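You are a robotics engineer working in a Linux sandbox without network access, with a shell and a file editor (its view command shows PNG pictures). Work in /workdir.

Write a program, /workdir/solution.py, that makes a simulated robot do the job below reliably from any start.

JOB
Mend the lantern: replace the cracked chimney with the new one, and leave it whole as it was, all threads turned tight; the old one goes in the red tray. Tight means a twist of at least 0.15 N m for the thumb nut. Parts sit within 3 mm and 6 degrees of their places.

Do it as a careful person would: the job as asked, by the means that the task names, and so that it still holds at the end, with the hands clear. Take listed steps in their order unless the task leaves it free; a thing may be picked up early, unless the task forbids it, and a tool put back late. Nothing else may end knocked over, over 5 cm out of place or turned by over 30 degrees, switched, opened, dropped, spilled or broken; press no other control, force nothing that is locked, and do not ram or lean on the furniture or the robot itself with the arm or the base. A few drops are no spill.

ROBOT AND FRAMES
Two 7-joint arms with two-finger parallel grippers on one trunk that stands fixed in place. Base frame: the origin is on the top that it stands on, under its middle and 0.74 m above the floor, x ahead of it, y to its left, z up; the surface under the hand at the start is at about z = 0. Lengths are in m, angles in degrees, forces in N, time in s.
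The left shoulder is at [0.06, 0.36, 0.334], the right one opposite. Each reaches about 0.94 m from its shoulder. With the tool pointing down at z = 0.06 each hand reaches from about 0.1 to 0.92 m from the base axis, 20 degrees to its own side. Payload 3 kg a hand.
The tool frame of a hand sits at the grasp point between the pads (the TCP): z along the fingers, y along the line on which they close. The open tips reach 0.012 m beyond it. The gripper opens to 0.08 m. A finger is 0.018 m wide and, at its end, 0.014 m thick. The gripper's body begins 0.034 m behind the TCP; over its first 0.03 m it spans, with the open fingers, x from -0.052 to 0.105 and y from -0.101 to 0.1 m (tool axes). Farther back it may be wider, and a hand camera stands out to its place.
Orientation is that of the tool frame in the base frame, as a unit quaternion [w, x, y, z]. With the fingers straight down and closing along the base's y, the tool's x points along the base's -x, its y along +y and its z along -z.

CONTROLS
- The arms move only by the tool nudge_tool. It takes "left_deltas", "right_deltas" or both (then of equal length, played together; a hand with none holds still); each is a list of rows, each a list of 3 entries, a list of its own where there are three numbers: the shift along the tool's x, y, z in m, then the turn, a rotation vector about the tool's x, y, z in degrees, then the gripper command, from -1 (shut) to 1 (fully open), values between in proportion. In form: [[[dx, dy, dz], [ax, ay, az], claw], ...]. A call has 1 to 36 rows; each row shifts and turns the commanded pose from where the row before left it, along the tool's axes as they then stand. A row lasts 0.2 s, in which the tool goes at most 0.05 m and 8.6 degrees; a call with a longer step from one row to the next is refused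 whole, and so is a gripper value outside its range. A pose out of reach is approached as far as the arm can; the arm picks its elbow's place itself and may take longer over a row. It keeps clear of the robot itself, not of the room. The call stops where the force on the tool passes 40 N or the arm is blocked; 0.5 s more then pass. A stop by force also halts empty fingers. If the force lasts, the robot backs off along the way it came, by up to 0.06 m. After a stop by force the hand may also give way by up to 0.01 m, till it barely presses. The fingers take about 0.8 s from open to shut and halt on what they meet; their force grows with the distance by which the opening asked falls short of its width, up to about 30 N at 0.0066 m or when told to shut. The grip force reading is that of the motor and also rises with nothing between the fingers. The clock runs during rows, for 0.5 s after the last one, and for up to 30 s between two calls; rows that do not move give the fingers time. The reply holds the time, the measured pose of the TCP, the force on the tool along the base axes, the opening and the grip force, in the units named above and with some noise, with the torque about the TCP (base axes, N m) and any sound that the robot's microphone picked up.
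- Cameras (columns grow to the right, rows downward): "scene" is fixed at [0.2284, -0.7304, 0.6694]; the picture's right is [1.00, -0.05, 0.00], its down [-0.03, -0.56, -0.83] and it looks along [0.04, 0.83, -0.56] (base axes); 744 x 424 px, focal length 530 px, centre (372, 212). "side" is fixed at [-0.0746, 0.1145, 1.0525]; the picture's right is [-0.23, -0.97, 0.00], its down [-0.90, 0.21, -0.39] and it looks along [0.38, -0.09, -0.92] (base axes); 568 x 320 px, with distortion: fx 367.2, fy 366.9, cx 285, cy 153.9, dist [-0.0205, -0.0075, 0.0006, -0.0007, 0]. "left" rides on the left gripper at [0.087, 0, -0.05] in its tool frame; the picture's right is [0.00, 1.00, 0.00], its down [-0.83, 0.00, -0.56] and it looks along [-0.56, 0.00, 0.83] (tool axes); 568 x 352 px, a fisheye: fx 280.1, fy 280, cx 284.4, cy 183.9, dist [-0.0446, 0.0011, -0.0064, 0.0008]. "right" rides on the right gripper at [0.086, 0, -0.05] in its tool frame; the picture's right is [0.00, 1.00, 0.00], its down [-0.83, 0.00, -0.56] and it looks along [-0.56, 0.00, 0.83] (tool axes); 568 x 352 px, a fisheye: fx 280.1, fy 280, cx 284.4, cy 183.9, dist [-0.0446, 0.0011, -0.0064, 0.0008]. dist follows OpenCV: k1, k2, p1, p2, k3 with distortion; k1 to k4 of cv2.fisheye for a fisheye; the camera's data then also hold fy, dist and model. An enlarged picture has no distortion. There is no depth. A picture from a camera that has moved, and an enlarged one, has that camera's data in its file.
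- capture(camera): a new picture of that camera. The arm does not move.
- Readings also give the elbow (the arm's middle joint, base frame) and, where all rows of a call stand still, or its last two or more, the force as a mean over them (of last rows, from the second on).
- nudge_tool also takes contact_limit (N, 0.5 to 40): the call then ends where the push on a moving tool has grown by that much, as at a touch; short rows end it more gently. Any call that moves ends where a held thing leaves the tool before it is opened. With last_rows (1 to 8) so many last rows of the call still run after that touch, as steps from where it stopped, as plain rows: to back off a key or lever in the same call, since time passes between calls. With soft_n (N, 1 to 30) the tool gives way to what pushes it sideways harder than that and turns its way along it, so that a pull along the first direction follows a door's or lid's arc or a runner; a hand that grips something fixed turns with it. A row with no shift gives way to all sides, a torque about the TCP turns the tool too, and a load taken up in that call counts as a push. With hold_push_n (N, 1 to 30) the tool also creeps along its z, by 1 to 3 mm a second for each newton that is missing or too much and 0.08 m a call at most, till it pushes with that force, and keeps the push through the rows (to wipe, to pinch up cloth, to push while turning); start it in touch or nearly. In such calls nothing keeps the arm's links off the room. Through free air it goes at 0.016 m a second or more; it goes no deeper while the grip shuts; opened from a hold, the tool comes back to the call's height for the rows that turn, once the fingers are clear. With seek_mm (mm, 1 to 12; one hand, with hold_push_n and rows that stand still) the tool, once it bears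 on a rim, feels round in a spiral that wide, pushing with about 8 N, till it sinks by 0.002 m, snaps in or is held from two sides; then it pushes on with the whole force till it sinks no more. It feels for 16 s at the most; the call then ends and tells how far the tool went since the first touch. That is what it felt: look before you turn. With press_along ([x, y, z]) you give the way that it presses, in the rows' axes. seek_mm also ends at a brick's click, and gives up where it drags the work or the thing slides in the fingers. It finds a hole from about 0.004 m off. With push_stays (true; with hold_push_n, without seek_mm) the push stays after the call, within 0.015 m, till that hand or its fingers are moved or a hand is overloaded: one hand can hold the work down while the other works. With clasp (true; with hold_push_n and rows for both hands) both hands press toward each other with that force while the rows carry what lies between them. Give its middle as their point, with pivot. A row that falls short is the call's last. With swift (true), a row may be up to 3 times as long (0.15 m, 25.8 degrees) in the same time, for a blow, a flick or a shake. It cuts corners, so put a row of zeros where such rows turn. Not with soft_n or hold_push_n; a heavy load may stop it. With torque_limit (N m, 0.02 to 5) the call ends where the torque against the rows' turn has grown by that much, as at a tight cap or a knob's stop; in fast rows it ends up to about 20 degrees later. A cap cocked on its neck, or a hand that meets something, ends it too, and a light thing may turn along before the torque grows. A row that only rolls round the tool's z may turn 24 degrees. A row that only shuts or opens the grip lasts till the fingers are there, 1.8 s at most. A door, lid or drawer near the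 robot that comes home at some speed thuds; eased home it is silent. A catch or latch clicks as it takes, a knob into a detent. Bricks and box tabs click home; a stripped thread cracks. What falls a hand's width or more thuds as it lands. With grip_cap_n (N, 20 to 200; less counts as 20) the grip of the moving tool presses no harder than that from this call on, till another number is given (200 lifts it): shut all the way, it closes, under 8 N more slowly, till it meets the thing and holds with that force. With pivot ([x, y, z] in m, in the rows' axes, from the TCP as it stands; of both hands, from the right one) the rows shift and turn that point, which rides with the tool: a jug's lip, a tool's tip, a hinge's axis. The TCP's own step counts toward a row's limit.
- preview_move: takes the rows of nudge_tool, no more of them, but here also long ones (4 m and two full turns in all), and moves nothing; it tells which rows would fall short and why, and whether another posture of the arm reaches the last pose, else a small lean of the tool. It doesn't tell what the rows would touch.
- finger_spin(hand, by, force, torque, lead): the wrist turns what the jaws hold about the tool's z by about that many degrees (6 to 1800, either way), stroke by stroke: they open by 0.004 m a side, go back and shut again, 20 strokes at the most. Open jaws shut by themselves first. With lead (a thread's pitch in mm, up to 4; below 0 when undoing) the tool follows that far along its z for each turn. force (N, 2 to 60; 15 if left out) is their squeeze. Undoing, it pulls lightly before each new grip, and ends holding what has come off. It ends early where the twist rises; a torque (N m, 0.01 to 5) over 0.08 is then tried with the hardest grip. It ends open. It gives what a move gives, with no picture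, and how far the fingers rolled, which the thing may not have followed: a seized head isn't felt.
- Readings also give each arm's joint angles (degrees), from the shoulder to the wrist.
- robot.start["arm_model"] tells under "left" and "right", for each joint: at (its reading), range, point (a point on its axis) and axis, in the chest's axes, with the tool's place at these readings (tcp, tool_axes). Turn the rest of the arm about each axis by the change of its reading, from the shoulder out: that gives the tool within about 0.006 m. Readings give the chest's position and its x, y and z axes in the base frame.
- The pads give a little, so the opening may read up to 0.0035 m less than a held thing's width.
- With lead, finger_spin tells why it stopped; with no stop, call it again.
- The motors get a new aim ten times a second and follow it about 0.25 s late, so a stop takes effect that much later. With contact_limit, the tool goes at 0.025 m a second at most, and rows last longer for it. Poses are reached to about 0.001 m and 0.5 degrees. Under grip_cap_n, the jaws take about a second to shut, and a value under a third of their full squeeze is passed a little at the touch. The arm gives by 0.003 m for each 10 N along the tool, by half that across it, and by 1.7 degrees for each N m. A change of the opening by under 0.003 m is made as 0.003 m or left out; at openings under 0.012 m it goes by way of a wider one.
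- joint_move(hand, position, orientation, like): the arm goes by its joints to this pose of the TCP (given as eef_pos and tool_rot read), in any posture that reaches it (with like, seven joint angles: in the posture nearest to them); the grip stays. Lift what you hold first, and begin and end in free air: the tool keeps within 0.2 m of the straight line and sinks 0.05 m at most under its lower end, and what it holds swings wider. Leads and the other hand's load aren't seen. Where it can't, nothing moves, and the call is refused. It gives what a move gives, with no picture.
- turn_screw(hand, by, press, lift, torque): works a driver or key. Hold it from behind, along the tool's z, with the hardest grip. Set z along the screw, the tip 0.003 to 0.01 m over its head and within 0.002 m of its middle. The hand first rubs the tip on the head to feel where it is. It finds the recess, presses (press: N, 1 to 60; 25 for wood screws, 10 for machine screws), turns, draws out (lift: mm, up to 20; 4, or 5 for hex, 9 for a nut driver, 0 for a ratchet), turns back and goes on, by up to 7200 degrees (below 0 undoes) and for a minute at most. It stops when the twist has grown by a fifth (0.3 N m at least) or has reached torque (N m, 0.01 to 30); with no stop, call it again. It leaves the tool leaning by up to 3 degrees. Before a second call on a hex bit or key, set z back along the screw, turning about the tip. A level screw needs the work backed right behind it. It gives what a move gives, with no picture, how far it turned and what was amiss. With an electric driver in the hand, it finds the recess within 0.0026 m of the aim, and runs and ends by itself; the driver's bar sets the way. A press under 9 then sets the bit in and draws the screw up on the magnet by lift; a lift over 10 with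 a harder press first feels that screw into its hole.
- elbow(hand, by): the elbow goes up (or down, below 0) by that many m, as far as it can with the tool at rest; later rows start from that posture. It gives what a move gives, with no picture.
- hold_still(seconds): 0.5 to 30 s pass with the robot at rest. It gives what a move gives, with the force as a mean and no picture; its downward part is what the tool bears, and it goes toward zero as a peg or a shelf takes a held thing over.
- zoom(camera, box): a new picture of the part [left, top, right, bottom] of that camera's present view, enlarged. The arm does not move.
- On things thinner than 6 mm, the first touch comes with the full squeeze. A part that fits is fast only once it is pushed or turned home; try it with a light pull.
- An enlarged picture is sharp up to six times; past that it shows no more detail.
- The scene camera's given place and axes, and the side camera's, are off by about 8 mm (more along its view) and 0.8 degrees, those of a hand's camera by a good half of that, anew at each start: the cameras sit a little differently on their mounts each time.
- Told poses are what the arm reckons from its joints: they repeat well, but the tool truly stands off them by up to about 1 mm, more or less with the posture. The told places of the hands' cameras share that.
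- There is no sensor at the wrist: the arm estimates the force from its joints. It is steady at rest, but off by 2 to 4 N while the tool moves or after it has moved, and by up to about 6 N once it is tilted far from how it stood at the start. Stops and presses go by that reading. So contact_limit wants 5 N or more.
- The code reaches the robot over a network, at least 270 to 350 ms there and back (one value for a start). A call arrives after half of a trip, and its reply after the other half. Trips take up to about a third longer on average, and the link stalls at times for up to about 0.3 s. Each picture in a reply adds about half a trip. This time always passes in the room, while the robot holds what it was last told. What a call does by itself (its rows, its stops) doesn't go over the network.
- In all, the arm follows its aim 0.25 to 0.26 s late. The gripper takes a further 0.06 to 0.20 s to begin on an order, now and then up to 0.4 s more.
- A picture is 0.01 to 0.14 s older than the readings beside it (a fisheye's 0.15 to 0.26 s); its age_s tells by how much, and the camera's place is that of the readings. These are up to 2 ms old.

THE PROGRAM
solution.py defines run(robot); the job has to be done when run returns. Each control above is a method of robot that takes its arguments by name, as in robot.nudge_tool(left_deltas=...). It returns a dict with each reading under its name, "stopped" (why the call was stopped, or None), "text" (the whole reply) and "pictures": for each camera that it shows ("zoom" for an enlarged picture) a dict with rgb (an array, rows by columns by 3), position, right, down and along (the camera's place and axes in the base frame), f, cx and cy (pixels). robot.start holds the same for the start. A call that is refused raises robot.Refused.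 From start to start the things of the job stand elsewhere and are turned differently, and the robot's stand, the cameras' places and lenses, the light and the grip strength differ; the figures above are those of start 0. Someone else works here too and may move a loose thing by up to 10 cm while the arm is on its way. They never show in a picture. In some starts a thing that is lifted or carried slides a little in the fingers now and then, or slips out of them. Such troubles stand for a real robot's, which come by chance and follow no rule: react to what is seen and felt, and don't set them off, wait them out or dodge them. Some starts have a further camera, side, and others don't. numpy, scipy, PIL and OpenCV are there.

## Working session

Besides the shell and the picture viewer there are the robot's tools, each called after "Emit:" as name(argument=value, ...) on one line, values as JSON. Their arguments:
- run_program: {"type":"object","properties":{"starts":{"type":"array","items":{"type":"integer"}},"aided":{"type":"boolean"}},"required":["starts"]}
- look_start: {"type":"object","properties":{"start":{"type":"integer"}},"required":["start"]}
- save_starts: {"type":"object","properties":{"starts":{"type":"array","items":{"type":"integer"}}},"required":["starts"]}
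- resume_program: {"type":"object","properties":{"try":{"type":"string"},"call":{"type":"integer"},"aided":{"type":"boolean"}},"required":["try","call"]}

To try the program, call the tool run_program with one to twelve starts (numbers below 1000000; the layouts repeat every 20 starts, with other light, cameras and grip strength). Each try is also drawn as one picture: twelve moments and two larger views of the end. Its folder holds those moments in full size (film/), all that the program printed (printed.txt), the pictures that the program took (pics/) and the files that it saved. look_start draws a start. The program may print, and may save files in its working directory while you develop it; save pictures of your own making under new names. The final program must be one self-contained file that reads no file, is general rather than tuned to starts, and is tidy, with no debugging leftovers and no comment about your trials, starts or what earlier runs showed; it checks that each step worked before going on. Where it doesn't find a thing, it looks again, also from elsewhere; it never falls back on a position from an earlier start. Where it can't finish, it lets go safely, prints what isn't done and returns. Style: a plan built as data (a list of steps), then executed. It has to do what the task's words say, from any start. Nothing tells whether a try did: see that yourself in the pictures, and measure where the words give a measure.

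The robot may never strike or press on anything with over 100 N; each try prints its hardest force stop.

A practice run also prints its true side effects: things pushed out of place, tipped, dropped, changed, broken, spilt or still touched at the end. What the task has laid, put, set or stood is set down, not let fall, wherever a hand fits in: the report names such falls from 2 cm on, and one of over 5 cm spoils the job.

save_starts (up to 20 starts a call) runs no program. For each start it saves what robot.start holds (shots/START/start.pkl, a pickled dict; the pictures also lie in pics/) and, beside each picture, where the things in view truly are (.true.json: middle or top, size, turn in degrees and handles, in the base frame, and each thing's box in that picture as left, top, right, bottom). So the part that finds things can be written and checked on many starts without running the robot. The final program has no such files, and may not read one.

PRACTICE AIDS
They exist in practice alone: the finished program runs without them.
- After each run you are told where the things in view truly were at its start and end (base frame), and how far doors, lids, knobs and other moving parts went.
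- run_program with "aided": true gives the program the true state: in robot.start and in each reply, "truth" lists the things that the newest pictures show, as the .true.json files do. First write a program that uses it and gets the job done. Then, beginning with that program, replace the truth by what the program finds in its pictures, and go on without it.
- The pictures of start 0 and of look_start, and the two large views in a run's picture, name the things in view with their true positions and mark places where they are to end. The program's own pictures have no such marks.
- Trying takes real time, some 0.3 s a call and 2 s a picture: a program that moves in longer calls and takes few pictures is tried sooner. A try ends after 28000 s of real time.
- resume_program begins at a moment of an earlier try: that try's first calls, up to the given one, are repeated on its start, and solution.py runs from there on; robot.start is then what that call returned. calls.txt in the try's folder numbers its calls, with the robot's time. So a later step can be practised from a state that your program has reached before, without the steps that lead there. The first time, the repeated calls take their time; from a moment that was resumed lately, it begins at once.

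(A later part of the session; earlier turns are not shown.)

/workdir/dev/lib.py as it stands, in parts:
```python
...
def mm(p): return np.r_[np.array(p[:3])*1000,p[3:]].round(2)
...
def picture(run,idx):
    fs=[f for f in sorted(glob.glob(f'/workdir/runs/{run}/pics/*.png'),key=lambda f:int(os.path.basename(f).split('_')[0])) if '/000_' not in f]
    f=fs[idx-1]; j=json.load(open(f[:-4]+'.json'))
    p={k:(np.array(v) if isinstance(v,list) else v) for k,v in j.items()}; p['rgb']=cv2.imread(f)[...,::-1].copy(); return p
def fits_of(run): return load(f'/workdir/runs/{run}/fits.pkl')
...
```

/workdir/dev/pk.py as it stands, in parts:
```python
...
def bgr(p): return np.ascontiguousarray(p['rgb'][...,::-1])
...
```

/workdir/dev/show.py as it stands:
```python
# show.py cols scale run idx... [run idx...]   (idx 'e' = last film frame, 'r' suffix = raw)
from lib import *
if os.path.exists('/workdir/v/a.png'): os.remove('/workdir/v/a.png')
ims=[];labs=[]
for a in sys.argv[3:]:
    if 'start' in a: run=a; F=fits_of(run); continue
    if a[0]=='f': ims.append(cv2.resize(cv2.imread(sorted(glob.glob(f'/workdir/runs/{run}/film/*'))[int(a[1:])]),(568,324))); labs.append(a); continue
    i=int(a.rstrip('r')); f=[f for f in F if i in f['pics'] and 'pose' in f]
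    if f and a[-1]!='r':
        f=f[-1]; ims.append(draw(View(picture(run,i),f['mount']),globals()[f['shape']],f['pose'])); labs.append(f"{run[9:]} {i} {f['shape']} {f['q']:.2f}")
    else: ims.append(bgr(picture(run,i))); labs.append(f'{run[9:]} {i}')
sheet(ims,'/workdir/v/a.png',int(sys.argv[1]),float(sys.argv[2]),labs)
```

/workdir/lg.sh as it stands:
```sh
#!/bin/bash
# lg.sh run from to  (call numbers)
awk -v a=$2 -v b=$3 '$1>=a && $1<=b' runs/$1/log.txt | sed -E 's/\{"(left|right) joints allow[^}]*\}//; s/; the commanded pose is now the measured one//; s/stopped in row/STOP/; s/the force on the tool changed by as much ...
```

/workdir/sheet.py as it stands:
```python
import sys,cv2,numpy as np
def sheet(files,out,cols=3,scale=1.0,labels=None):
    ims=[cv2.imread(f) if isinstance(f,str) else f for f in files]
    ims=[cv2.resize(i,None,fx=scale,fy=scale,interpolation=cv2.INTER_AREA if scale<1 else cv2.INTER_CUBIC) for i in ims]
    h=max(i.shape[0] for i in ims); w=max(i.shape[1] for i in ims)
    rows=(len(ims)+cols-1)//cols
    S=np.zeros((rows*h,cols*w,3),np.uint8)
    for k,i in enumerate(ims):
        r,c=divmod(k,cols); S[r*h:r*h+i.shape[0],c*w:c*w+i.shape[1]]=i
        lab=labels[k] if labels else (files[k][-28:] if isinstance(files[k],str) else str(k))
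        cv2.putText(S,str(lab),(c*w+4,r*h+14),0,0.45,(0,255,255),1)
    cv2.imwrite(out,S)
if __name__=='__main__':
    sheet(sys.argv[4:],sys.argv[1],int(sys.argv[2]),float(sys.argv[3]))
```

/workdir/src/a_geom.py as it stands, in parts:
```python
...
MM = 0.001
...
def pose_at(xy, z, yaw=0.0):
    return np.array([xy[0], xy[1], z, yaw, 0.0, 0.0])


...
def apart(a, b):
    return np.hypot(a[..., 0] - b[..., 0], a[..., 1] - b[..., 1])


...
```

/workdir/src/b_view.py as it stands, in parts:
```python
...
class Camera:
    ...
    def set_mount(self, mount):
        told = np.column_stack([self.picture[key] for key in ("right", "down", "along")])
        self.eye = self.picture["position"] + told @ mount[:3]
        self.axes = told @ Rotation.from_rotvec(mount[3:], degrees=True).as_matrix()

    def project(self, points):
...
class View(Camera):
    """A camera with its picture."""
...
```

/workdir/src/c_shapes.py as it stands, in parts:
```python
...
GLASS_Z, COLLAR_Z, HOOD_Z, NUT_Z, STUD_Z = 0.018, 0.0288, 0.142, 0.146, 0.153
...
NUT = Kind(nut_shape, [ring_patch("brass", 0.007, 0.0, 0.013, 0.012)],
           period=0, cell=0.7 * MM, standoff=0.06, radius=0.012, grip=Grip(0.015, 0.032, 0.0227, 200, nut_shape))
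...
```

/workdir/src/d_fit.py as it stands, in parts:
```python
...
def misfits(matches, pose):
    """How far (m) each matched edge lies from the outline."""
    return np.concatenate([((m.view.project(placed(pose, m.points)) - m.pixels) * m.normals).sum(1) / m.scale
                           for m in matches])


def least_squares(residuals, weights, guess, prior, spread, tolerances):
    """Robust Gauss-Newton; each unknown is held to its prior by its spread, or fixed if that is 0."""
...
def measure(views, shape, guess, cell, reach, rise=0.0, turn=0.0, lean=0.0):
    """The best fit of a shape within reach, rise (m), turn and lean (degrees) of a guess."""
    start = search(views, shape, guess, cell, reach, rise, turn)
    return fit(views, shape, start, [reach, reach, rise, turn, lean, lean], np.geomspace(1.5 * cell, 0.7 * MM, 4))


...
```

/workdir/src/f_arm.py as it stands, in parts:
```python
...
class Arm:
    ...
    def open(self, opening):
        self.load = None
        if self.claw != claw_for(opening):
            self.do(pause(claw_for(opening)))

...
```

View /workdir/v/b.png

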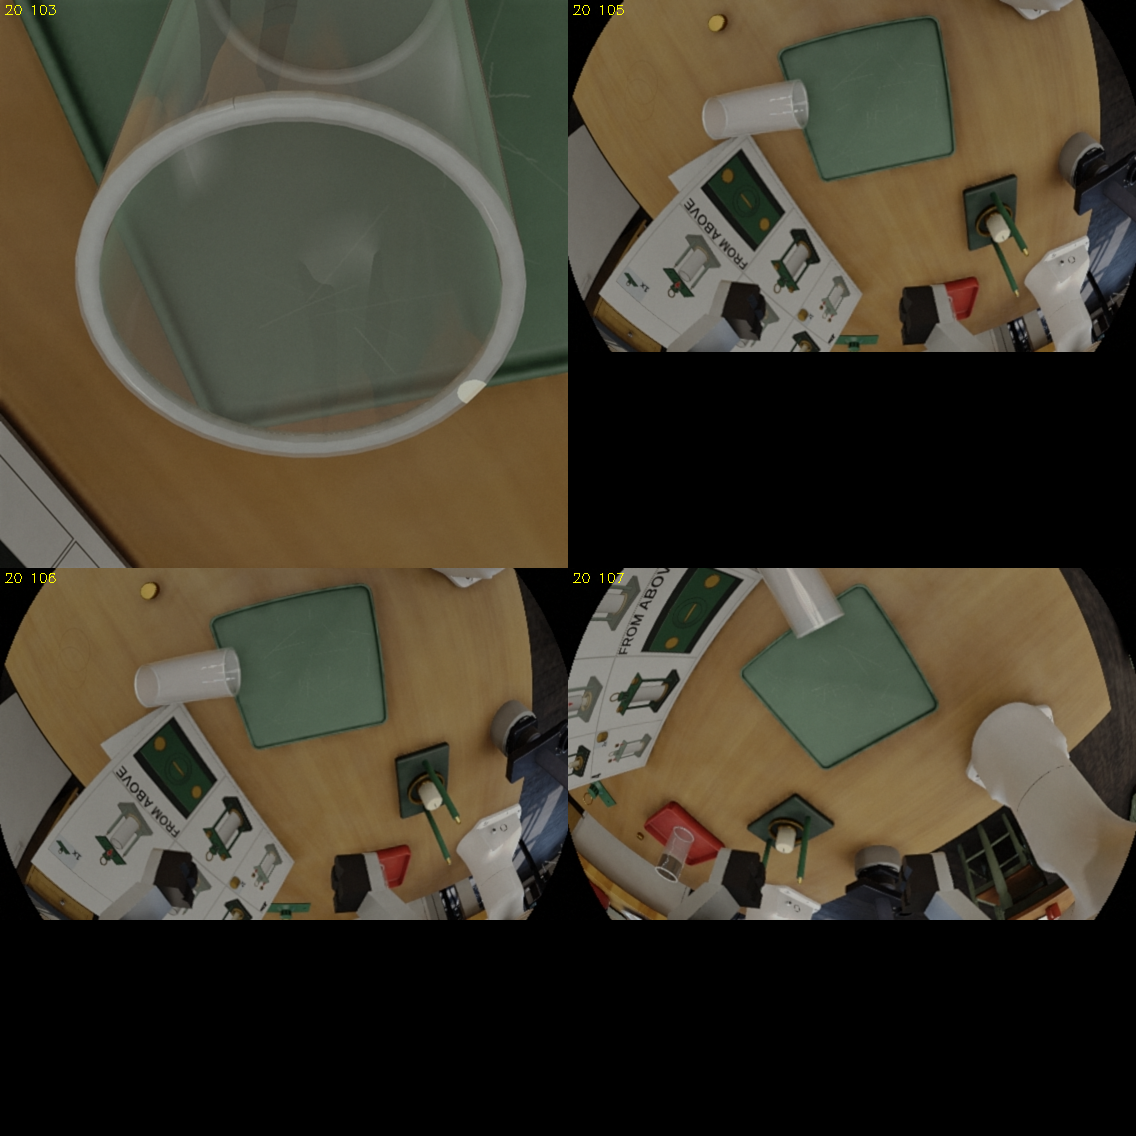

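```bash
cd /workdir && for r in 014 015 016 017; do echo "== $r"; tail -n 22 runs/${r}_start1/printed.txt | cut -c1-200; done; cat dev/e5.py | head -50
```

```text
== 014
strokes 2 t=164.8 p=[ 0.3853 -0.0381  0.1612] yaw=-153.1 cmd=-153.0 F=[-0.7, -1.8, 1.2] Tz=-0.11 gap=0.0326 gf=0.0  foot [0.404, 0.015, 0.077] y71.0 |  nut [0.386, -0.038, 0.153] y-108.0
strokes 4 t=173.9 p=[ 0.3852 -0.0381  0.1616] yaw=-152.9 cmd=-153.0 F=[0.0, 0.2, 0.2] Tz=-0.03 gap=0.0326 gf=0.1  foot [0.404, 0.015, 0.077] y71.0 |  nut [0.386, -0.038, 0.154] y72.0
strokes 6 t=182.7 p=[ 0.3856 -0.0379  0.1621] yaw=-153.0 cmd=-153.0 F=[0.8, -1.0, 0.2] Tz=-0.31 gap=0.0326 gf=0.1  foot [0.404, 0.015, 0.077] y71.0 |  nut [0.386, -0.038, 0.155] y-107.0
strokes 8 t=191.4 p=[ 0.3854 -0.0386  0.1628] yaw=-153.2 cmd=-153.0 F=[-1.0, -0.6, 1.5] Tz=-0.06 gap=0.0326 gf=0.0  foot [0.403, 0.015, 0.077] y71.0 |  nut [0.386, -0.038, 0.155] y73.0
strokes 10 t=200.3 p=[ 0.3851 -0.0382  0.1629] yaw=-153.1 cmd=-153.0 F=[-0.6, -0.7, 0.4] Tz=-0.09 gap=0.0326 gf=0.0  foot [0.403, 0.015, 0.077] y72.0 |  nut [0.386, -0.038, 0.156] y-107.0
strokes 12 t=209.5 p=[ 0.3853 -0.0379  0.1638] yaw=-153.2 cmd=-153.0 F=[-1.1, -0.5, -1.4] Tz=-0.07 gap=0.0317 gf=0.0  foot [0.403, 0.015, 0.077] y72.0 |  nut [0.385, -0.038, 0.156] y74.0
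strokes 14 t=218.7 p=[ 0.3845 -0.0382  0.1642] yaw=-153.0 cmd=-153.0 F=[-0.2, -1.1, 0.2] Tz=-0.13 gap=0.0317 gf=0.2  foot [0.402, 0.015, 0.077] y71.0 |  nut [0.384, -0.038, 0.157] y-106.0
strokes 16 t=227.6 p=[ 0.3839 -0.0381  0.1651] yaw=-153.2 cmd=-153.0 F=[0.2, 0.1, 0.9] Tz=-0.3 gap=0.0326 gf=0.0  foot [0.402, 0.015, 0.077] y71.0 |  nut [0.383, -0.038, 0.157] y73.0
strokes 18 t=236.8 p=[ 0.3819 -0.0384  0.1647] yaw=-152.8 cmd=-153.0 F=[-0.4, -0.9, -0.3] Tz=-0.2 gap=0.0317 gf=0.1  foot [0.401, 0.014, 0.077] y70.0 |  nut [0.382, -0.038, 0.158] y-106.0
strokes 20 t=245.5 p=[ 0.3814 -0.0382  0.1658] yaw=-152.9 cmd=-153.0 F=[0.0, -0.6, 1.0] Tz=-0.09 gap=0.0317 gf=0.1  foot [0.401, 0.014, 0.077] y70.0 |  nut [0.382, -0.038, 0.158] y74.0
strokes 22 t=254.7 p=[ 0.3812 -0.0382  0.1656] yaw=-152.8 cmd=-153.0 F=[-1.5, -0.4, -0.2] Tz=-0.08 gap=0.0317 gf=0.0  foot [0.401, 0.014, 0.077] y70.0 |  nut [0.382, -0.038, 0.159] y-106.0
strokes 24 t=263.6 p=[ 0.3815 -0.038   0.167 ] yaw=-152.9 cmd=-153.0 F=[-0.7, -0.5, 0.0] Tz=0.04 gap=0.0317 gf=0.0  foot [0.401, 0.014, 0.077] y70.0 |  nut [0.382, -0.038, 0.159] y75.0
strokes 26 t=272.4 p=[ 0.3813 -0.0383  0.1675] yaw=-152.9 cmd=-153.0 F=[-0.9, -0.3, 1.8] Tz=-0.16 gap=0.0317 gf=0.0  foot [0.401, 0.014, 0.077] y70.0 |  nut [0.382, -0.038, 0.159] y-105.0
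grip t=275.4 p=[ 0.3814 -0.0384  0.1666] yaw=-152.9 cmd=-153.0 F=[-0.6, -0.7, 1.6] Tz=-0.07 gap=0.0227 gf=36.2  foot [0.401, 0.014, 0.077] y70.0 |  nut [0.382, -0.038, 0.159] y-105.0
lift t=277.3 p=[ 0.381  -0.0383  0.1796] yaw=-152.9 cmd=-153.0 F=[-0.5, -0.2, -0.8] Tz=-0.21 gap=0.0227 gf=35.7  foot [0.401, 0.014, 0.077] y70.0 |  nut [0.381, -0.038, 0.172] y-105.0
down t=289.0 p=[0.5798 0.1192 0.0145] yaw=0.1 cmd=0.0 F=[-2.4, -0.7, 5.5] Tz=0.05 gap=0.0227 gf=35.5   nut [0.579, 0.119, 0.007] y47.0
       lantern foot [0.401, 0.014, 0.077] 70.0 0 [0.0, 0.153]
       new chimney [0.4, 0.274, 0.067] 94.0 0 [0.005, 0.128]
       lantern hood [0.401, 0.014, 0.179] 70.0 0 [0.142, 0.216]
       thumb nut [0.58, 0.119, 0.007] 47.0 0 [0.0, 0.014]
       thumb nut [0.581, -0.1, 0.007] -134.0 0 [0.0, 0.014]
       cracked chimney [0.401, 0.014, 0.08] 70.0 0 [0.018, 0.141]
== 015
open t=328.3 p=[0.7001 0.0001 0.0657] yaw=0.1 F=[1.6, 0.0, 0.0] T=[0.02, 0.08, -0.09] gap=0.0301 gf=0.1  
         lantern foot [0.401, 0.014, 0.077] y70.0 t0 | lantern hood [0.701, -0.001, 0.037] y0.0 t0
up t=329.9 p=[0.6995 0.0004 0.1999] yaw=0.1 F=[1.2, -1.0, -1.1] T=[0.06, 0.16, 0.0] gap=0.0301 gf=0.0  
         lantern foot [0.401, 0.014, 0.077] y70.0 t0 | lantern hood [0.701, -0.001, 0.037] y0.0 t0
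over t=335.2 p=[0.4005 0.0139 0.3001] yaw=70.3 F=[2.3, 0.2, -0.3] T=[0.1, 0.32, -0.1] gap=0.08 gf=0.1  
         lantern foot [0.401, 0.014, 0.077] y70.0 t0 | new chimney [0.4, 0.274, 0.067] y94.0 t0 | cracked chimney [0.401, 0.014, 0.08] y70.0 t0
at chimney t=340.9 p=[0.4006 0.0143 0.1248] yaw=70.0 F=[1.3, -1.7, 0.6] T=[0.39, 0.23, 0.01] gap=0.08 gf=0.0  
         lantern foot [0.401, 0.014, 0.077] y70.0 t0 | new chimney [0.4, 0.274, 0.067] y94.0 t0 | cracked chimney [0.401, 0.014, 0.08] y70.0 t0
grip t=343.7 p=[0.4006 0.0142 0.125 ] yaw=70.0 F=[1.7, -1.8, 0.8] T=[0.4, 0.25, 0.0] gap=0.0566 gf=18.1  
         lantern foot [0.401, 0.014, 0.077] y70.0 t0 | new chimney [0.4, 0.274, 0.067] y94.0 t0 | cracked chimney [0.401, 0.014, 0.08] y70.0 t0
lift t=346.1 p=[0.4002 0.0139 0.1402] yaw=70.0 F=[1.2, -1.8, -4.1] T=[0.16, 0.13, -0.06] gap=0.0566 gf=18.2  
         lantern foot [0.401, 0.014, 0.077] y70.0 t0 | new chimney [0.4, 0.274, 0.067] y94.0 t0 | cracked chimney [0.401, 0.014, 0.095] y70.0 t0
lift t=348.8 p=[0.4001 0.0141 0.3   ] yaw=70.0 F=[0.1, -0.6, -4.0] T=[0.02, 0.24, -0.06] gap=0.0566 gf=18.3  
         lantern foot [0.401, 0.014, 0.077] y70.0 t0 | new chimney [0.4, 0.274, 0.067] y94.0 t0 | cracked chimney [0.401, 0.014, 0.254] y70.0 t0
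carry t=352.6 p=[ 0.4149 -0.2438  0.2998] yaw=-0.2 F=[0.2, 1.0, -1.9] T=[-0.03, 0.05, -0.28] gap=0.0566 gf=18.5  
         lantern foot [0.401, 0.014, 0.077] y70.0 t0 | new chimney [0.4, 0.274, 0.067] y94.0 t0 | cracked chimney [0.415, -0.244, 0.254] y-1.0 t0
down t=357.6 p=[ 0.4153 -0.2432  0.1121] yaw=-0.0 F=[0.2, -0.4, 0.3] T=[0.05, -0.1, -0.18] gap=0.0566 gf=17.9 stopped in row 9 (right hand): the force on the tool changed 
         lantern foot [0.401, 0.014, 0.077] y70.0 t0 | new chimney [0.4, 0.274, 0.067] y94.0 t0 | cracked chimney [0.416, -0.244, 0.067] y0.0 t0
up t=360.8 p=[ 0.4138 -0.2433  0.2998] yaw=-0.0 F=[1.4, 0.2, -2.1] T=[0.06, 0.21, -0.11] gap=0.0797 gf=0.1  
         lantern foot [0.401, 0.014, 0.077] y70.0 t0 | new chimney [0.4, 0.274, 0.067] y94.0 t0 | cracked chimney [0.416, -0.244, 0.067] y0.0 t0
home t=368.5 p=[ 0.35   -0.4203  0.4194] yaw=0.1 F=[1.7, 1.0, -1.6] T=[-0.11, 0.37, -0.03] gap=0.0797 gf=0.1  
         lantern foot [0.401, 0.014, 0.077] y70.0 t0 | new chimney [0.4, 0.274, 0.067] y94.0 t0 | cracked chimney [0.416, -0.244, 0.067] y0.0 t0
== 016
up t=416.4 p=[0.4008 0.0138 0.2192] yaw=70.0 F=[1.0, 0.3, -1.3] T=[-0.12, 0.11, -0.03] gap=0.0794 gf=0.0  
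         lantern foot [0.401, 0.014, 0.077] y70.0 t0 | new chimney [0.401, 0.014, 0.08] y96.0 t0
grip t=427.7 p=[ 0.7007 -0.0008  0.0645] yaw=-0.1 F=[0.6, -0.7, 0.8] T=[0.09, 0.15, -0.16] gap=0.0038 gf=35.4  
         lantern foot [0.401, 0.014, 0.077] y70.0 t0 | lantern hood [0.701, -0.002, 0.037] y0.0 t0
over t=434.8 p=[0.4009 0.0139 0.2995] yaw=70.0 F=[2.0, 0.7, -2.0] T=[-0.09, 0.19, -0.17] gap=0.0038 gf=36.4  
         lantern foot [0.401, 0.014, 0.077] y70.0 t0 | lantern hood [0.401, 0.013, 0.272] y70.0 t0
low t=436.5 p=[0.4012 0.0141 0.2291] yaw=70.0 F=[1.5, -1.2, 0.0] T=[0.1, 0.06, -0.18] gap=0.0038 gf=36.4  
         lantern foot [0.401, 0.014, 0.077] y70.0 t0 | lantern hood [0.401, 0.013, 0.201] y70.0 t0
down 0.004 t=440.5 p=[0.3969 0.0157 0.2176] yaw=70.0 F=[1.4, -0.2, 1.3] T=[-0.02, 0.18, -0.07] gap=0.0038 gf=35.9 stopped in row 6 (right hand): the force on the tool changed 
         lantern foot [0.401, 0.014, 0.077] y70.0 t0 | lantern hood [0.397, 0.015, 0.19] y70.0 t0
down 0.003 t=445.2 p=[0.3983 0.0152 0.2175] yaw=70.0 F=[0.5, 0.0, 0.5] T=[0.08, 0.0, -0.1] gap=0.0038 gf=35.6 stopped in row 5 (right hand): the force on the tool changed 
         lantern foot [0.401, 0.014, 0.077] y70.0 t0 | lantern hood [0.398, 0.014, 0.19] y70.0 t0
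down 0.002 t=451.1 p=[0.3994 0.0149 0.2064] yaw=70.0 F=[1.4, -0.8, 0.8] T=[0.31, 0.02, -0.08] gap=0.0038 gf=35.7 stopped in row 11 (right hand): the force on the tool change 
         lantern foot [0.401, 0.014, 0.077] y70.0 t0 | lantern hood [0.4, 0.014, 0.179] y70.0 t0
down 0.001 t=457.5 p=[0.4    0.015  0.2064] yaw=70.0 F=[0.8, -1.5, 0.2] T=[0.24, 0.12, -0.09] gap=0.0038 gf=36.1 stopped in row 12 (right hand): the force on the tool change 
         lantern foot [0.401, 0.014, 0.077] y70.0 t0 | lantern hood [0.4, 0.014, 0.179] y70.0 t0
down 0 t=463.9 p=[0.4007 0.0144 0.2063] yaw=70.0 F=[1.8, 0.0, 2.0] T=[-0.02, 0.13, -0.17] gap=0.0038 gf=36.1 stopped in row 11 (right hand): the force on the tool change 
         lantern foot [0.401, 0.014, 0.077] y70.0 t0 | lantern hood [0.401, 0.014, 0.179] y70.0 t0
up t=468.3 p=[0.4006 0.0142 0.3002] yaw=70.0 F=[0.9, -0.5, -1.1] T=[0.0, 0.08, -0.12] gap=0.0301 gf=0.1  
         lantern foot [0.401, 0.014, 0.077] y70.0 t0 | lantern hood [0.401, 0.014, 0.179] y70.0 t0
home t=472.7 p=[ 0.3501 -0.4195  0.4202] yaw=0.2 F=[0.8, 0.0, -1.0] T=[0.04, 0.1, -0.07] gap=0.0301 gf=0.0  
         lantern foot [0.401, 0.014, 0.077] y70.0 t0 | lantern hood [0.401, 0.014, 0.179] y70.0 t0
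== 017
over t=583.0 p=[ 0.3823 -0.039   0.1846] yaw=-64.9 F=[-0.3, 0.2, 0.9] T=[-0.11, -0.05, 0.0] gap=0.0227 gf=36.1  
         lantern foot [0.399, 0.017, 0.077] y69.0 t0 | thumb nut [0.382, -0.038, 0.176] y-18.0 t0 | thumb nut [0.419, 0.069, 0.157] y-112.0 t0
down 0.004 t=586.7 p=[ 0.3865 -0.0405  0.1682] yaw=-64.9 F=[-0.8, -1.1, 0.5] T=[-0.15, 0.05, 0.09] gap=0.0227 gf=36.4 stopped in row 6 (left hand): the force on the tool changed  
         lantern foot [0.399, 0.017, 0.077] y69.0 t0 | thumb nut [0.386, -0.04, 0.16] y-18.0 t1 | thumb nut [0.419, 0.069, 0.157] y-112.0 t0
down 0.003 t=590.6 p=[ 0.3853 -0.0396  0.168 ] yaw=-64.9 F=[-1.0, -1.3, 1.2] T=[-0.12, -0.09, 0.06] gap=0.0227 gf=35.7 stopped in row 5 (left hand): the force on the tool changed  
         lantern foot [0.399, 0.017, 0.077] y69.0 t0 | thumb nut [0.385, -0.039, 0.16] y-18.0 t1 | thumb nut [0.419, 0.069, 0.157] y-112.0 t0
down 0.002 t=594.8 p=[ 0.3845 -0.0392  0.1679] yaw=-64.9 F=[-0.3, -0.2, 1.8] T=[0.04, 0.06, 0.11] gap=0.0227 gf=35.7 stopped in row 5 (left hand): the force on the tool changed  
         lantern foot [0.399, 0.017, 0.077] y69.0 t0 | thumb nut [0.384, -0.038, 0.16] y-18.0 t1 | thumb nut [0.419, 0.069, 0.157] y-112.0 t0
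down 0.001 t=598.8 p=[ 0.3832 -0.0395  0.168 ] yaw=-64.9 F=[0.5, -1.0, 0.9] T=[0.03, 0.2, 0.02] gap=0.0227 gf=36.6 stopped in row 5 (left hand): the force on the tool changed  
         lantern foot [0.399, 0.017, 0.077] y69.0 t0 | thumb nut [0.383, -0.039, 0.16] y-18.0 t1 | thumb nut [0.419, 0.069, 0.157] y-112.0 t0
down 0 t=603.0 p=[ 0.3823 -0.0388  0.168 ] yaw=-64.9 F=[-1.0, -1.0, 1.3] T=[0.03, -0.1, -0.04] gap=0.0227 gf=36.0 stopped in row 5 (left hand): the force on the tool changed  
         lantern foot [0.399, 0.017, 0.077] y69.0 t0 | thumb nut [0.382, -0.038, 0.16] y-18.0 t1 | thumb nut [0.419, 0.069, 0.157] y-112.0 t0
down 0.0025 t=607.1 p=[ 0.3848 -0.0395  0.1679] yaw=-64.9 F=[0.0, -1.2, 1.3] T=[0.11, -0.03, -0.01] gap=0.0227 gf=35.9 stopped in row 5 (left hand): the force on the tool changed  
         lantern foot [0.399, 0.017, 0.077] y69.0 t0 | thumb nut [0.384, -0.039, 0.16] y-18.0 t2 | thumb nut [0.419, 0.069, 0.157] y-112.0 t0
turned t=609.9 p=[ 0.3851 -0.0391  0.1682] yaw=-154.7 F=[-0.6, -2.1, 0.2] T=[0.26, -0.01, -0.04] gap=0.0227 gf=35.6  
         lantern foot [0.399, 0.017, 0.077] y69.0 t0 | thumb nut [0.386, -0.039, 0.16] y-108.0 t2 | thumb nut [0.419, 0.069, 0.157] y-112.0 t0
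opened t=612.3 p=[ 0.3846 -0.0395  0.1678] yaw=-64.8 F=[0.1, -2.0, 0.9] T=[0.25, 0.17, -0.23] gap=0.0317 gf=0.2  
         lantern foot [0.399, 0.017, 0.077] y69.0 t0 | thumb nut [0.382, -0.02, 0.153] y-14.0 t180 | thumb nut [0.419, 0.069, 0.157] y-112.0 t0
strokes 3 t=622.0 p=[ 0.3837 -0.0227  0.1626] yaw=-64.8 cmd=-65.0 F=[2.5, -6.1, 2.6] Tz=-0.36 gap=0.032 gf=0.2  foot [0.399, 0.016, 0.077] y70.0 |  nut [0.384, -0.018, 0.153] y178.0 TILT180
strokes 5 t=631.0 p=[ 0.386  -0.0212  0.163 ] yaw=-65.1 cmd=-65.0 F=[3.6, -8.5, 1.5] Tz=-0.23 gap=0.0317 gf=0.1  foot [0.4, 0.017, 0.077] y71.0 |  nut [0.386, -0.019, 0.153] y25.0 TILT179
strokes 7 t=640.3 p=[ 0.3874 -0.0215  0.1623] yaw=-64.9 cmd=-65.0 F=[1.1, -5.4, 3.1] Tz=-0.28 gap=0.032 gf=0.0  foot [0.4, 0.017, 0.077] y71.0 |  nut [0.386, -0.019, 0.153] y-153.0 TILT180
strokes 9 t=649.0 p=[ 0.3882 -0.0215  0.1622] yaw=-64.7 cmd=-65.0 F=[2.4, -6.3, 2.5] Tz=-0.23 gap=0.032 gf=0.1  foot [0.4, 0.017, 0.077] y71.0 |  nut [0.387, -0.019, 0.153] y31.0 TILT180
HOME={'left':[0.40,0.40,0.45],'right':[0.40,-0.40,0.45]}; HY={'left':-90,'right':90}
NAMES=('lantern foot','new chimney','red tray','spares tray','lantern leaflet')
def run(robot):
    b=Bot(robot); b.show=lambda *a:0
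    seen={}
    def watch(r):
        for t in r.get('truth',[]):
            if t['name'] in NAMES and 'centre' in t:
                c=np.array(t['centre']); o=seen.get(t['name'])
                if o is not None and np.linalg.norm(c-o[0])>0.004 and not (t['name']=='new chimney' and b.grip.get('held')): print('MOVED',r.get('t'),t['name'],o,c,t['yaw'],t['tilt'],b.pose('left')[0],b.pose('right')[0])
                seen[t['name']]=(c,t['yaw'])
    up=b.up
    def up2(r): r=up(r); watch(r); return r
    b.up=up2; watch(robot.start)
    def G(h,p,yaw,**k):
        r=goy(b,h,p,yaw,**k); e=b.pose(h)[0]-p
        if np.linalg.norm(e)>0.002 or r['stopped'] or abs(wrap(yaw_of(b.pose(h)[1])-yaw))>1: print('SHORT',h,p,yaw,e,yaw_of(b.pose(h)[1]),r['stopped'],[k for k in r if 'reach' in k])
        return r
    for h in HOME: G(h,at(b.pose(h)[0],0.45),0); G(h,np.array(HOME[h]),HY[h])
    for c in robot.start['pictures']: b.cap(c,'survey_'+c)
    L=lambda:seen['lantern foot']
    for h,sg in(('right',1),('left',-1)):
        psi=lambda:L()[1]%180-(180 if sg<0 else 0)
        G(h,at(L()[0],0.40),HY[h],grip=-0.2); b.cap(h,f'{h}_high')
        for i,(yaw,z,sh) in enumerate(((0,0.29,0),(90,0.29,0),(180,0.29,0),(90,0.36,0.05),(45,0.27,-0.0))):
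            G(h,at(L()[0]+sh*unit(sg*yaw+90),z),sg*yaw); zoom_at(b,h,at(L()[0],0.146),105,f'{h}_cal{i}')
        N=lambda:L()[0]+0.056*unit(psi())
        G(h,at(N(),0.27),psi()-45)
        G(h,at(N(),0.185),psi()-45,step=0.02); zoom_at(b,h,at(N(),0.155),70,f'{h}_hov0')
        G(h,at(N(),0.185),psi()+45); zoom_at(b,h,at(N(),0.155),70,f'{h}_hov1')
        G(h,at(N(),0.163),psi()+45,step=0.006,contact_limit=8); zoom_at(b,h,at(N(),0.155),60,f'{h}_nut1')
        G(h,at(N(),0.163),psi()-45); zoom_at(b,h,at(N(),0.155),60,f'{h}_nut0'); b.cap(h,f'{h}_nutfull')
        G(h,at(N(),0.40),psi()-45); G(h,np.array(HOME[h]),HY[h])
    K=lambda:seen['new chimney'][0]
    h='left' if K()[1]>0 else 'right'; y=HY[h]*(1 if abs(K()[1])<0.1 else -0.3)
    G(h,at(K(),0.40),y,grip=1); G(h,at(K(),0.28),y); b.cap(h,'chim_high')
    G(h,at(K(),0.18),y); zoom_at(b,h,at(K(),0.10),105,'chim_low'); P=K().copy()
    G(h,at(P,0.114),y,step=0.01,contact_limit=8); b.jaw(h,0,grip_cap_n=25); b.grip['held']=1; tell(b,h,'grip',('new chimney',))
    for z in(0.14,0.2,0.3): G(h,at(P,z),y,step=0.02); tell(b,h,'lift',('new chimney',))
    b.cap(h,'chim_held')
    Q=P+0.12*unit(np.degrees(np.arctan2(*(L()[0]-P)[1::-1])))
    G(h,at(Q,0.36),y); tell(b,h,'carry',('new chimney',)); G(h,at(P,0.3),y); G(h,at(P,0.135),y); tell(b,h,'back',('new chimney',))
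    b.go(h,at(P,0.10),step=0.003,contact_limit=5); b.jaw(h,0.08); G(h,at(P,0.3),y); tell(b,h,'end',('new chimney',))
    b.cap(h,'chim_after')
```

```bash
cd /workdir && cp -r src src_020 && cat dev/pk.py && cat > dev/t13.py <<'E'
# does adding near nut views to the calibration make later pairs agree?
from lib import *
def bundle(groups,mount):
    n=len(groups)
    def residuals(x):
        out=[]
        for (ms,_,_),p in zip(groups,x[6:].reshape(-1,6)):
            for m in ms: m.view.set_mount(x[:6])
            out.append(misfits(ms,p))
        return np.concatenate(out)
    spread=np.r_[6*MM,6*MM,6*MM,.7,.7,.7,np.concatenate([g[2] for g in groups])]
    w=np.concatenate([m.weights for g in groups for m in g[0]])
    ps=np.concatenate([g[1] for g in groups])
    x=least_squares(residuals,w,np.r_[mount,ps],np.r_[np.zeros(6),ps],spread,np.array([20,5,2,1,.5,.4,.4,.4])*MM)
    return x[:6],x[6:].reshape(-1,6)
def dis(run,f,mount):
    vs=[View(picture(run,i),mount) for i in f['pics']]
    ps=[measure([v],nut_shape,f['pose'],.7*MM,2.8*MM,2*MM) for v in vs]
    ms=[p.matches[0] for p in ps]
    ms=[m._replace(weights=m.weights/(1+(misfits([m],p.pose)/(.35*MM))**2)**2) for m,p in zip(ms,ps)]
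    pose=least_squares(lambda p:misfits(ms,p),np.concatenate([m.weights for m in ms]),f['pose'],f['pose'],np.array([5,5,5,0,0,0])*MM,[3*MM]*2)
    return np.linalg.norm(ps[0].pose[:3]-ps[1].pose[:3])*1000,np.sqrt(np.average(misfits(ms,pose)**2,weights=np.concatenate([m.weights for m in ms])))*1000,pose,ms
for s in(23,25,26,21,24,27):
  run=f'020_start{s}'; F=fits_of(run)
  for h in('left','right'):
    cal=[f for f in F if f['shape']=='hood_shape' and f['by']!='sight_again' and f['step']==f"calibrate the {h} hand's camera"][-5:]
    pairs=[f for f in F if f['shape']=='nut_shape' and len(f['pics'])==2 and f['hand']==h]
    if not pairs: continue
    m0=pairs[0]['mount']
    hm=[m for f in cal for m in measure([View(picture(run,f['pics'][0]),m0)],hood_shape,cal[-1]['pose'],2*MM,8*MM,4*MM,2,1).matches]
    hp=pose_at(cal[-1]['pose'],HOOD_Z,cal[-1]['pose'][3])
    _,_,np_,nm=dis(run,pairs[0],m0)
    m1,ps=bundle([(hm,hp,np.array([.05,.05,.7*MM,10,.15,.15])),(nm,pose_at(np_,NUT_Z),np.array([.05,.05,.7*MM,0,0,0]))],m0)
    a=np.array([[*dis(run,f,m)[:2]] for f in pairs[2::4] for m in(m0,m1)]).reshape(-1,2,2)
    sh=np.array([dis(run,f,m1)[2]-dis(run,f,m0)[2] for f in pairs[2:8:4]])[:,:3].mean(0)*1000
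    print(s,h[0],'before',a[:,0].mean(0),'after',a[:,1].mean(0),'max',a[:,1].max(0),'dmount',mm(m1-m0),'shift',sh.round(1),'z',ps[:,2]*1000)
E
cd dev && time python3 t13.py
```

```text
import pickle,glob,cv2,numpy as np,sys
sys.path.insert(0,'/workdir')
from sheet import sheet
def load(f): return pickle.load(open(f,'rb'))
def bgr(p): return np.ascontiguousarray(p['rgb'][...,::-1])
if __name__=='__main__':
    fs=sys.argv[3:]
    sheet([bgr(load(f)['pic']) for f in fs],'/workdir/v/a.png',int(sys.argv[1]),float(sys.argv[2]),[f[5:-4] for f in fs])
import json
def truths(s):
    T={}
    for f in sorted(glob.glob(f'/workdir/shots/{s%20}/pics/*.true.json')):
        for t in json.load(open(f))['things']:
            if 'centre' in t: T[t['name']]=t
    return T
def alltruth(d):
    T=truths(int(d.split('start')[1].strip('/')))
    for f in sorted(glob.glob(d+'/*.pkl'))[:12]:
        for t in load(f).get('truth') or []:
            if 'centre' in t and t['name'] not in T: T[t['name']]=t
    return T
23 l before [0.338 0.131] after [0.309 0.108] max [0.482 0.112] dmount [-0.21 -0.04 -0.06 -0.01  0.04  0.06] shift [-0.2  0.   0. ] z [141.979 146.003]
23 r before [0.867 0.307] after [0.604 0.167] max [0.935 0.204] dmount [ 0.66 -0.28  0.21 -0.05 -0.16 -0.1 ] shift [-0.3 -0.  -0.3] z [141.948 146.094]
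25 l before [1.389 0.349] after [0.846 0.192] max [1.148 0.217] dmount [-0.75 -0.07 -0.01 -0.01  0.18  0.07] shift [-0.2 -0.4 -0.1] z [141.995 146.058]
26 l before [0.723 0.152] after [0.866 0.135] max [1.032 0.228] dmount [-0.11 -0.14  0.01 -0.03  0.01  0.06] shift [-0.1 -0.1 -0.1] z [141.994 146.051]
26 r before [0.433 0.119] after [0.405 0.116] max [0.683 0.166] dmount [ 0.05 -0.31  0.2  -0.04 -0.02  0.05] shift [ 0.   0.  -0.3] z [141.801 146.276]
21 l before [0.781 0.139] after [0.895 0.145] max [1.131 0.203] dmount [-0.34 -0.1   0.04 -0.02  0.07  0.1 ] shift [-0.3  0.1 -0.1] z [142.06  146.088]
21 r before [0.496 0.136] after [0.356 0.116] max [0.466 0.144] dmount [ 0.35 -0.14  0.07 -0.03 -0.08 -0.03] shift [-0.2  0.1 -0.1] z [141.862 146.104]
24 l before [0.909 0.206] after [0.663 0.147] max [0.726 0.185] dmount [-0.61 -0.14  0.19  0.    0.12  0.12] shift [-0.4  0.2 -0.2] z [141.669 146.254]
24 r before [0.901 0.228] after [0.927 0.151] max [1.104 0.18 ] dmount [-0.38 -0.36  0.11 -0.05  0.08  0.09] shift [ 0.3 -0.2 -0.3] z [141.821 146.216]
27 l before [1.44  0.177] after [1.132 0.161] max [1.233 0.186] dmount [ 0.16  0.08  0.08  0.03 -0.03 -0.06] shift [ 0.2 -0.  -0. ] z [142.085 146.046]
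27 r before [0.779 0.186] after [0.499 0.147] max [0.824 0.171] dmount [-0.35  0.08  0.02  0.03  0.09  0.02] shift [0.2 0.  0. ] z [142.003 146.047]
real	0m23.735s
user	0m22.977s
sys	0m0.492s
```

```bash
cd /workdir/dev && cat > t14.py <<'E'
from lib import *
ims=[];labs=[]
cases=[]
for d in sorted(glob.glob('/workdir/runs/0[12][90]_*')):
    run=os.path.basename(d)
    try: F=fits_of(run)
    except Exception: continue
    good=[f for f in F if f['shape']=='nut_shape' and f['q']>0.7 and f['pose'][2]<0.02]
    for k,f in enumerate(F):
        if f['shape']=='scan NUT' and len(f['pics'])==1:
            nx=[g for g in F[k:] if g['shape']=='nut_shape' and g['q']>0.7 and g['pose'][2]<0.02 and apart(g['pose'],f['middle'])<0.15]
            if nx: cases.append((run,f,nx[0]))
print(len(cases))
pickle.dump(cases,open('nutcases.pkl','wb'))
for run,f,g in cases:
    v=View(picture(run,f['pics'][0]),g['mount']); u=v.project(g['pose'][:3]+[0,0,.007]).astype(int)
    c=np.pad(bgr(v.picture),((40,40),(40,40),(0,0)))[u[1]+10:u[1]+70,u[0]+10:u[0]+70]
    ims.append(cv2.resize(c,None,fx=3,fy=3)); labs.append(f"{run[9:]} {min(apart(p,g['pose']) for p,s in f['out'])*1000:.0f} {f['out'][0][1]:.2f}")
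sheet(ims,'/workdir/v/a.png',6,1,labs)
E
python3 t14.py
```

```text
7
```

View /workdir/v/a.png

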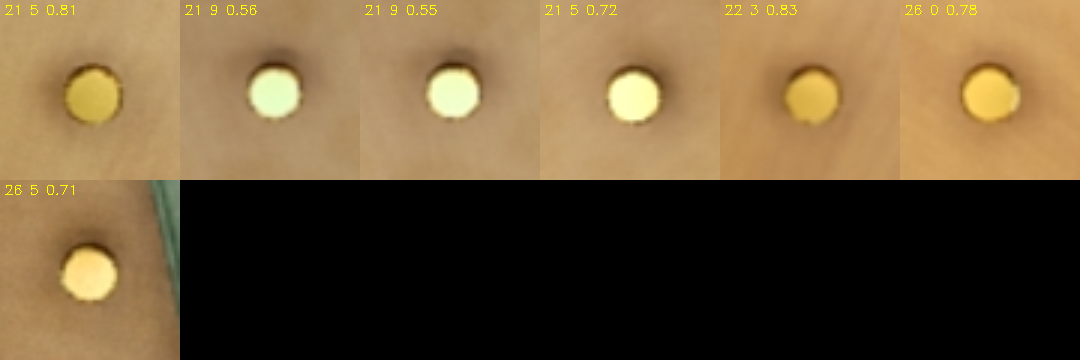

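```bash
cd /workdir/dev && grep -n "SCAN CHIM\|TROUBLE" ../runs/019_start21/log.txt | cut -c1-150 | sed -n 1,14p; grep -n "SCAN CHIM" ../runs/020_start20/log.txt | cut -c1-70 | sed -n 5,9p
```

```text
6:   6    6.4    SCAN CHIMNEY [1, 2, 3, 4] [392.5, 267.5, 5.0, 0.0]:0.37 [327.5, 40.0, 5.0, 0.0]:0.12 [277.5, 30.0, 5.0, 0.0]:0.11
139: 150  253.0 TROUBLE the bare stud is not seen where it should be
151: 161  278.0 TROUBLE the left hand's nut rests 9 mm off its height
164: 173  305.2 TROUBLE the left hand's nut rests 10 mm off its height
167: 175  310.0 TROUBLE the left arm was stopped: stopped in row 5 (left hand): the held thing left the tool; the commanded pose is now the measured o
407: 425  749.2    SCAN CHIMNEY [106] [402.5, 270.0, 5.0, 0.0]:0.54 [287.5, 150.0, 5.0, 0.0]:0.16 [445.0, 237.5, 5.0, 0.0]:0.13
412: 429  756.4 TROUBLE the new chimney is not seen where it should be
415: 432  759.5    SCAN CHIMNEY [108] [402.5, 272.5, 5.0, 0.0]:0.53 [287.5, 150.0, 5.0, 0.0]:0.16 [445.0, 237.5, 5.0, 0.0]:0.13
420: 436  766.6 TROUBLE the new chimney is not seen where it should be
423: 439  771.3    SCAN CHIMNEY [110] [405.0, 275.0, 5.0, 0.0]:0.57 [460.0, 270.0, 5.0, 0.0]:0.13 [390.0, 222.5, 5.0, 0.0]:0.09
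432: 447  785.9 TROUBLE the new chimney is not seen where it should be
435: 450  790.9    SCAN CHIMNEY [113] [400.0, 271.6, 9.2, 0.0]:0.61 [290.0, 154.1, 9.2, 0.0]:0.18 [440.0, 234.1, 9.2, 0.0]:0.14
463: 477  841.4 TROUBLE the new chimney rests 8 mm off its height
480: 493  871.0 TROUBLE the new chimney rests 9 mm off its height
310: 331  635.1    SCAN CHIMNEY [107] [444.7, -144.0, 5.6, 0.0]:0.11 [
312: 333  640.1    SCAN CHIMNEY [108] [472.2, -294.0, 5.6, 0.0]:0.12 [
315: 339  645.3    SCAN CHIMNEY [109, 110, 111, 112] [365.0, 280.0, 5.
319: 342  652.2    SCAN CHIMNEY [113] [457.2, -171.5, 5.6, 0.0]:0.11 [
321: 344  654.0    SCAN CHIMNEY [114] [429.7, -319.0, 5.6, 0.0]:0.12 [
```

```bash
cd /workdir/dev && ./../lg.sh 019_start21 465 560 2>/dev/null; cd ..; ./lg.sh 019_start21 440 510 150 | grep -v "^ *[0-9]* [0-9.]* [lr] 1 d" | head -50; python3 dev/show.py 3 0.67 019_start21 f-1 119r 120r 121r 122r 123r
```

```text
 440 773.0 l 1 [405.7,275.1,302.0] y11.5 j7=16.4 F [-2.2,-0.8,1.1] Tz -0.07 gap 0.012 0.0 
 441 774.0 l 1 [405.0,274.7,287.3] y11.5 j7=16.4 F [-2.2,-1.4,0.2] Tz -0.03 gap 0.012 0.1 
 442 778.5 l 10 cl9 [405.7,274.3,194.8] y11.5 j7=17.3 F [-1.3,-0.3,1.7] Tz -0.1 gap 0.012 0.1 
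 443 778.5 FIT top_rim pics [111] q=0.39 [402.5,276.6,9.2,0.0] moved [-2.5,1.6,4.2,0.0] err [2.5,2.6,4.2] 86 tilt 0.0
 444 780.7 l 1 [405.6,274.3,194.9] y11.5 j7=17.3 F [-1.7,-0.2,1.7] Tz -0.12 gap 0.0795 0.1 
 445 781.9 l 1 [403.0,275.8,195.0] y11.5 j7=17.0 F [-0.6,-1.0,1.4] Tz -0.07 gap 0.0795 0.0 
 446 785.9 l 8 cl9 [402.9,275.8,118.6] y11.5 j7=20.9 F [0.3,0.5,0.1] Tz 0.08 gap 0.0795 0.1 
 447 785.9 FIT top_rim pics [112] q=0.30 [403.8,275.2,10.4,0.0] moved [1.3,-1.4,1.2,0.0] err [3.8,1.2,5.4] 86 tilt 0.0
 447 785.9 TROUBLE the new chimney is not seen where it should be
 448 788.3 l 5 [402.3,276.0,302.4] y11.5 j7=15.9 F [0.2,-0.7,-0.6] Tz -0.11 gap 0.0795 0.1 
 449 790.9 l 9 [403.3,276.6,302.2] y-58.4 j7=-46.5 F [-1.5,-2.0,1.5] Tz -0.04 gap 0.0795 0.0 
 450 790.9 SCAN CHIMNEY [113] [400.0,271.6,9.2,0.0]:0.61 [290.0,154.1,9.2,0.0]:0.18 [440.0,234.1,9.2,0.0]:0.14
 451 792.7 l 1 [400.3,271.1,302.0] y-59.2 j7=-46.5 F [-0.6,-2.0,1.4] Tz -0.09 gap 0.0795 0.0 
 452 793.8 l 1 [400.4,271.4,287.3] y-59.2 j7=-46.5 F [-1.0,-0.8,0.9] Tz -0.1 gap 0.0795 0.0 
 453 798.1 l 9 cl9 [400.4,271.2,199.0] y-59.2 j7=-46.3 F [-2.2,-1.5,2.2] Tz 0.07 gap 0.0795 0.0 
 454 798.1 FIT top_rim pics [114] q=0.79 [399.8,274.1,15.4,0.0] moved [-0.2,2.5,6.2,0.0] err [-0.2,0.1,10.4] 86 tilt 0.0
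 455 799.8 l 1 [400.2,273.4,199.2] y-59.2 j7=-46.5 F [-2.5,-1.4,2.1] Tz 0.04 gap 0.0795 0.0 
 456 803.6 l 8 cl9 [400.0,273.5,124.4] y-59.2 j7=-46.0 F [-1.4,-0.8,-0.6] Tz -0.07 gap 0.0795 0.1 
 457 803.6 FIT top_rim pics [115] q=0.69 [399.6,274.5,15.3,0.0] moved [-0.2,0.4,-0.2,0.0] err [-0.4,0.5,10.3] 86 tilt 0.0
 458 805.2 l 1 [399.8,274.3,124.4] y-59.7 j7=-46.6 F [-1.2,-0.7,-0.6] Tz -0.04 gap 0.0795 0.1 
 459 807.2 l 1 cap23 [399.8,274.3,124.4] y-59.7 j7=-46.5 F [-1.4,-0.9,-0.4] Tz -0.03 gap 0.0563 21.8 
 460 809.3 l 6 [399.8,274.4,149.3] y-59.7 j7=-46.9 F [-0.5,-0.9,-1.4] Tz -0.22 gap 0.0563 22.2 
 461 811.6 l 7 [398.7,275.0,399.7] y-59.7 j7=-47.5 F [-0.6,-0.9,-1.3] Tz -0.08 gap 0.0563 21.7 
 462 814.5 l 7 [399.9,15.9,400.1] y-90.3 j7=-48.9 F [0.0,-1.6,0.1] Tz -0.16 gap 0.0563 21.6 
 463 814.5 SCAN FOOT [116] [400.0,14.5,1.8,70.0]:0.58 [260.0,67.0,1.8,90.0]:0.48 [390.0,-35.5,1.8,80.0]:0.35
 464 817.8 l 8 [399.7,15.5,400.1] y-150.2 j7=-107.4 F [-3.1,-2.3,-0.8] Tz 0.08 gap 0.0563 21.1 
 465 819.0 l 1 [399.7,15.6,385.2] y-150.6 j7=-107.8 F [-1.2,-1.4,-1.7] Tz -0.08 gap 0.0563 22.1 
 466 824.6 l 11 cl9 [400.0,14.6,282.4] y-150.6 j7=-106.9 F [-1.2,-1.7,-2.1] Tz 0.06 gap 0.0563 21.7 
 467 824.6 FIT foot pics [117] q=0.71 [401.1,15.9,7.8,74.2] moved [1.1,1.4,6.0,4.2] err [0.1,-0.1,7.8] 0 tilt 0.0
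 468 826.4 l 2 [399.6,14.5,282.8] y-141.0 j7=-97.3 F [0.4,-2.2,-1.3] Tz 0.0 gap 0.0563 21.2 
 469 826.4 FIT foot pics [118] q=0.67 [401.2,15.8,8.4,74.1] moved [0.1,-0.2,0.6,-0.0] err [0.2,-0.2,8.4] 0 tilt 0.0
 470 826.4 FIT bottom_rim pics [119] q=0.58 [399.8,14.2,167.8,-81.2] moved [0.0,-0.5,-5.8,0.0] err [0.8,0.2,8.8] 86 tilt 0.0
 471 828.6 l 1 [400.7,16.2,282.0] y-140.7 j7=-96.9 F [0.6,-1.7,-1.0] Tz -0.07 gap 0.0563 20.9 
 472 834.8 l 14 cl9 [401.3,16.2,150.5] y-140.7 j7=-92.7 F [-0.8,-1.9,-0.5] Tz -0.07 gap 0.0563 20.8 
 473 835.9 l 1 [401.3,16.4,151.6] y-140.7 j7=-93.7 F [-0.1,-1.5,-0.8] Tz -0.03 gap 0.0563 21.3 
 474 837.1 l 1 [401.3,16.3,151.2] y-140.7 j7=-93.5 F [0.1,-1.7,-0.7] Tz -0.04 gap 0.0563 21.1 
 475 838.1 l 1 [400.3,15.2,150.5] y-140.7 j7=-92.2 F [0.5,-2.0,-1.7] Tz -0.02 gap 0.0563 21.4 
 476 839.2 l 1 [401.0,16.8,150.9] y-141.2 j7=-93.6 F [0.4,-2.5,-2.0] Tz -0.05 gap 0.0563 21.2 
 477 841.4 l 11 cl5 [401.4,16.2,141.4] y-141.2 j7=-93.0 F [-0.3,-2.2,0.7] Tz -0.18 gap 0.0563 21.4 STOP 7 (left hand): touch; the commanded pose now l
 477 841.4 TROUBLE the new chimney rests 8 mm off its height
 478 843.8 l 7 [401.6,17.1,405.8] y-141.2 j7=-99.2 F [-0.9,-2.6,-3.1] Tz -0.11 gap 0.0563 21.3 
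 479 846.0 l 7 [401.6,16.8,404.8] y-90.4 j7=-49.1 F [-1.4,-0.7,-0.9] Tz 0.0 gap 0.0563 20.9 
 480 846.0 SCAN FOOT [120] [401.2,15.8,8.4,70.0]:0.56 [261.2,65.8,8.4,80.0]:0.50 [388.7,-36.7,8.4,80.0]:0.33
 481 849.0 l 8 [401.2,16.5,405.4] y-149.7 j7=-107.3 F [-2.8,-1.4,0.3] Tz -0.09 gap 0.0563 21.9 
 482 850.0 l 1 [401.6,16.3,390.4] y-149.7 j7=-107.4 F [-2.0,-1.7,-1.5] Tz 0.04 gap 0.0563 21.4 
 483 854.9 l 11 cl9 [401.3,16.0,288.7] y-149.7 j7=-106.5 F [-0.7,-1.5,-0.9] Tz 0.03 gap 0.0563 21.5 
 484 854.9 FIT foot pics [121] q=0.68 [400.7,16.0,7.5,74.1] moved [-0.5,0.3,-0.8,4.1] err [-0.3,0.0,7.5] 0 tilt 0.0
 485 856.8 l 2 [401.4,16.3,288.3] y-141.0 j7=-97.8 F [-2.3,-2.6,-0.3] Tz -0.08 gap 0.0563 21.6 
 486 856.8 FIT foot pics [122] q=0.68 [401.0,15.6,8.2,74.1] moved [0.3,-0.4,0.7,-0.0] err [0.0,-0.4,8.2] 0 tilt 0.0
 487 856.8 FIT bottom_rim pics [123] q=0.56 [401.5,15.6,173.4,-81.2] moved [-0.1,-0.4] err [0.5,-0.4,8.4] 86 tilt 0.0
```

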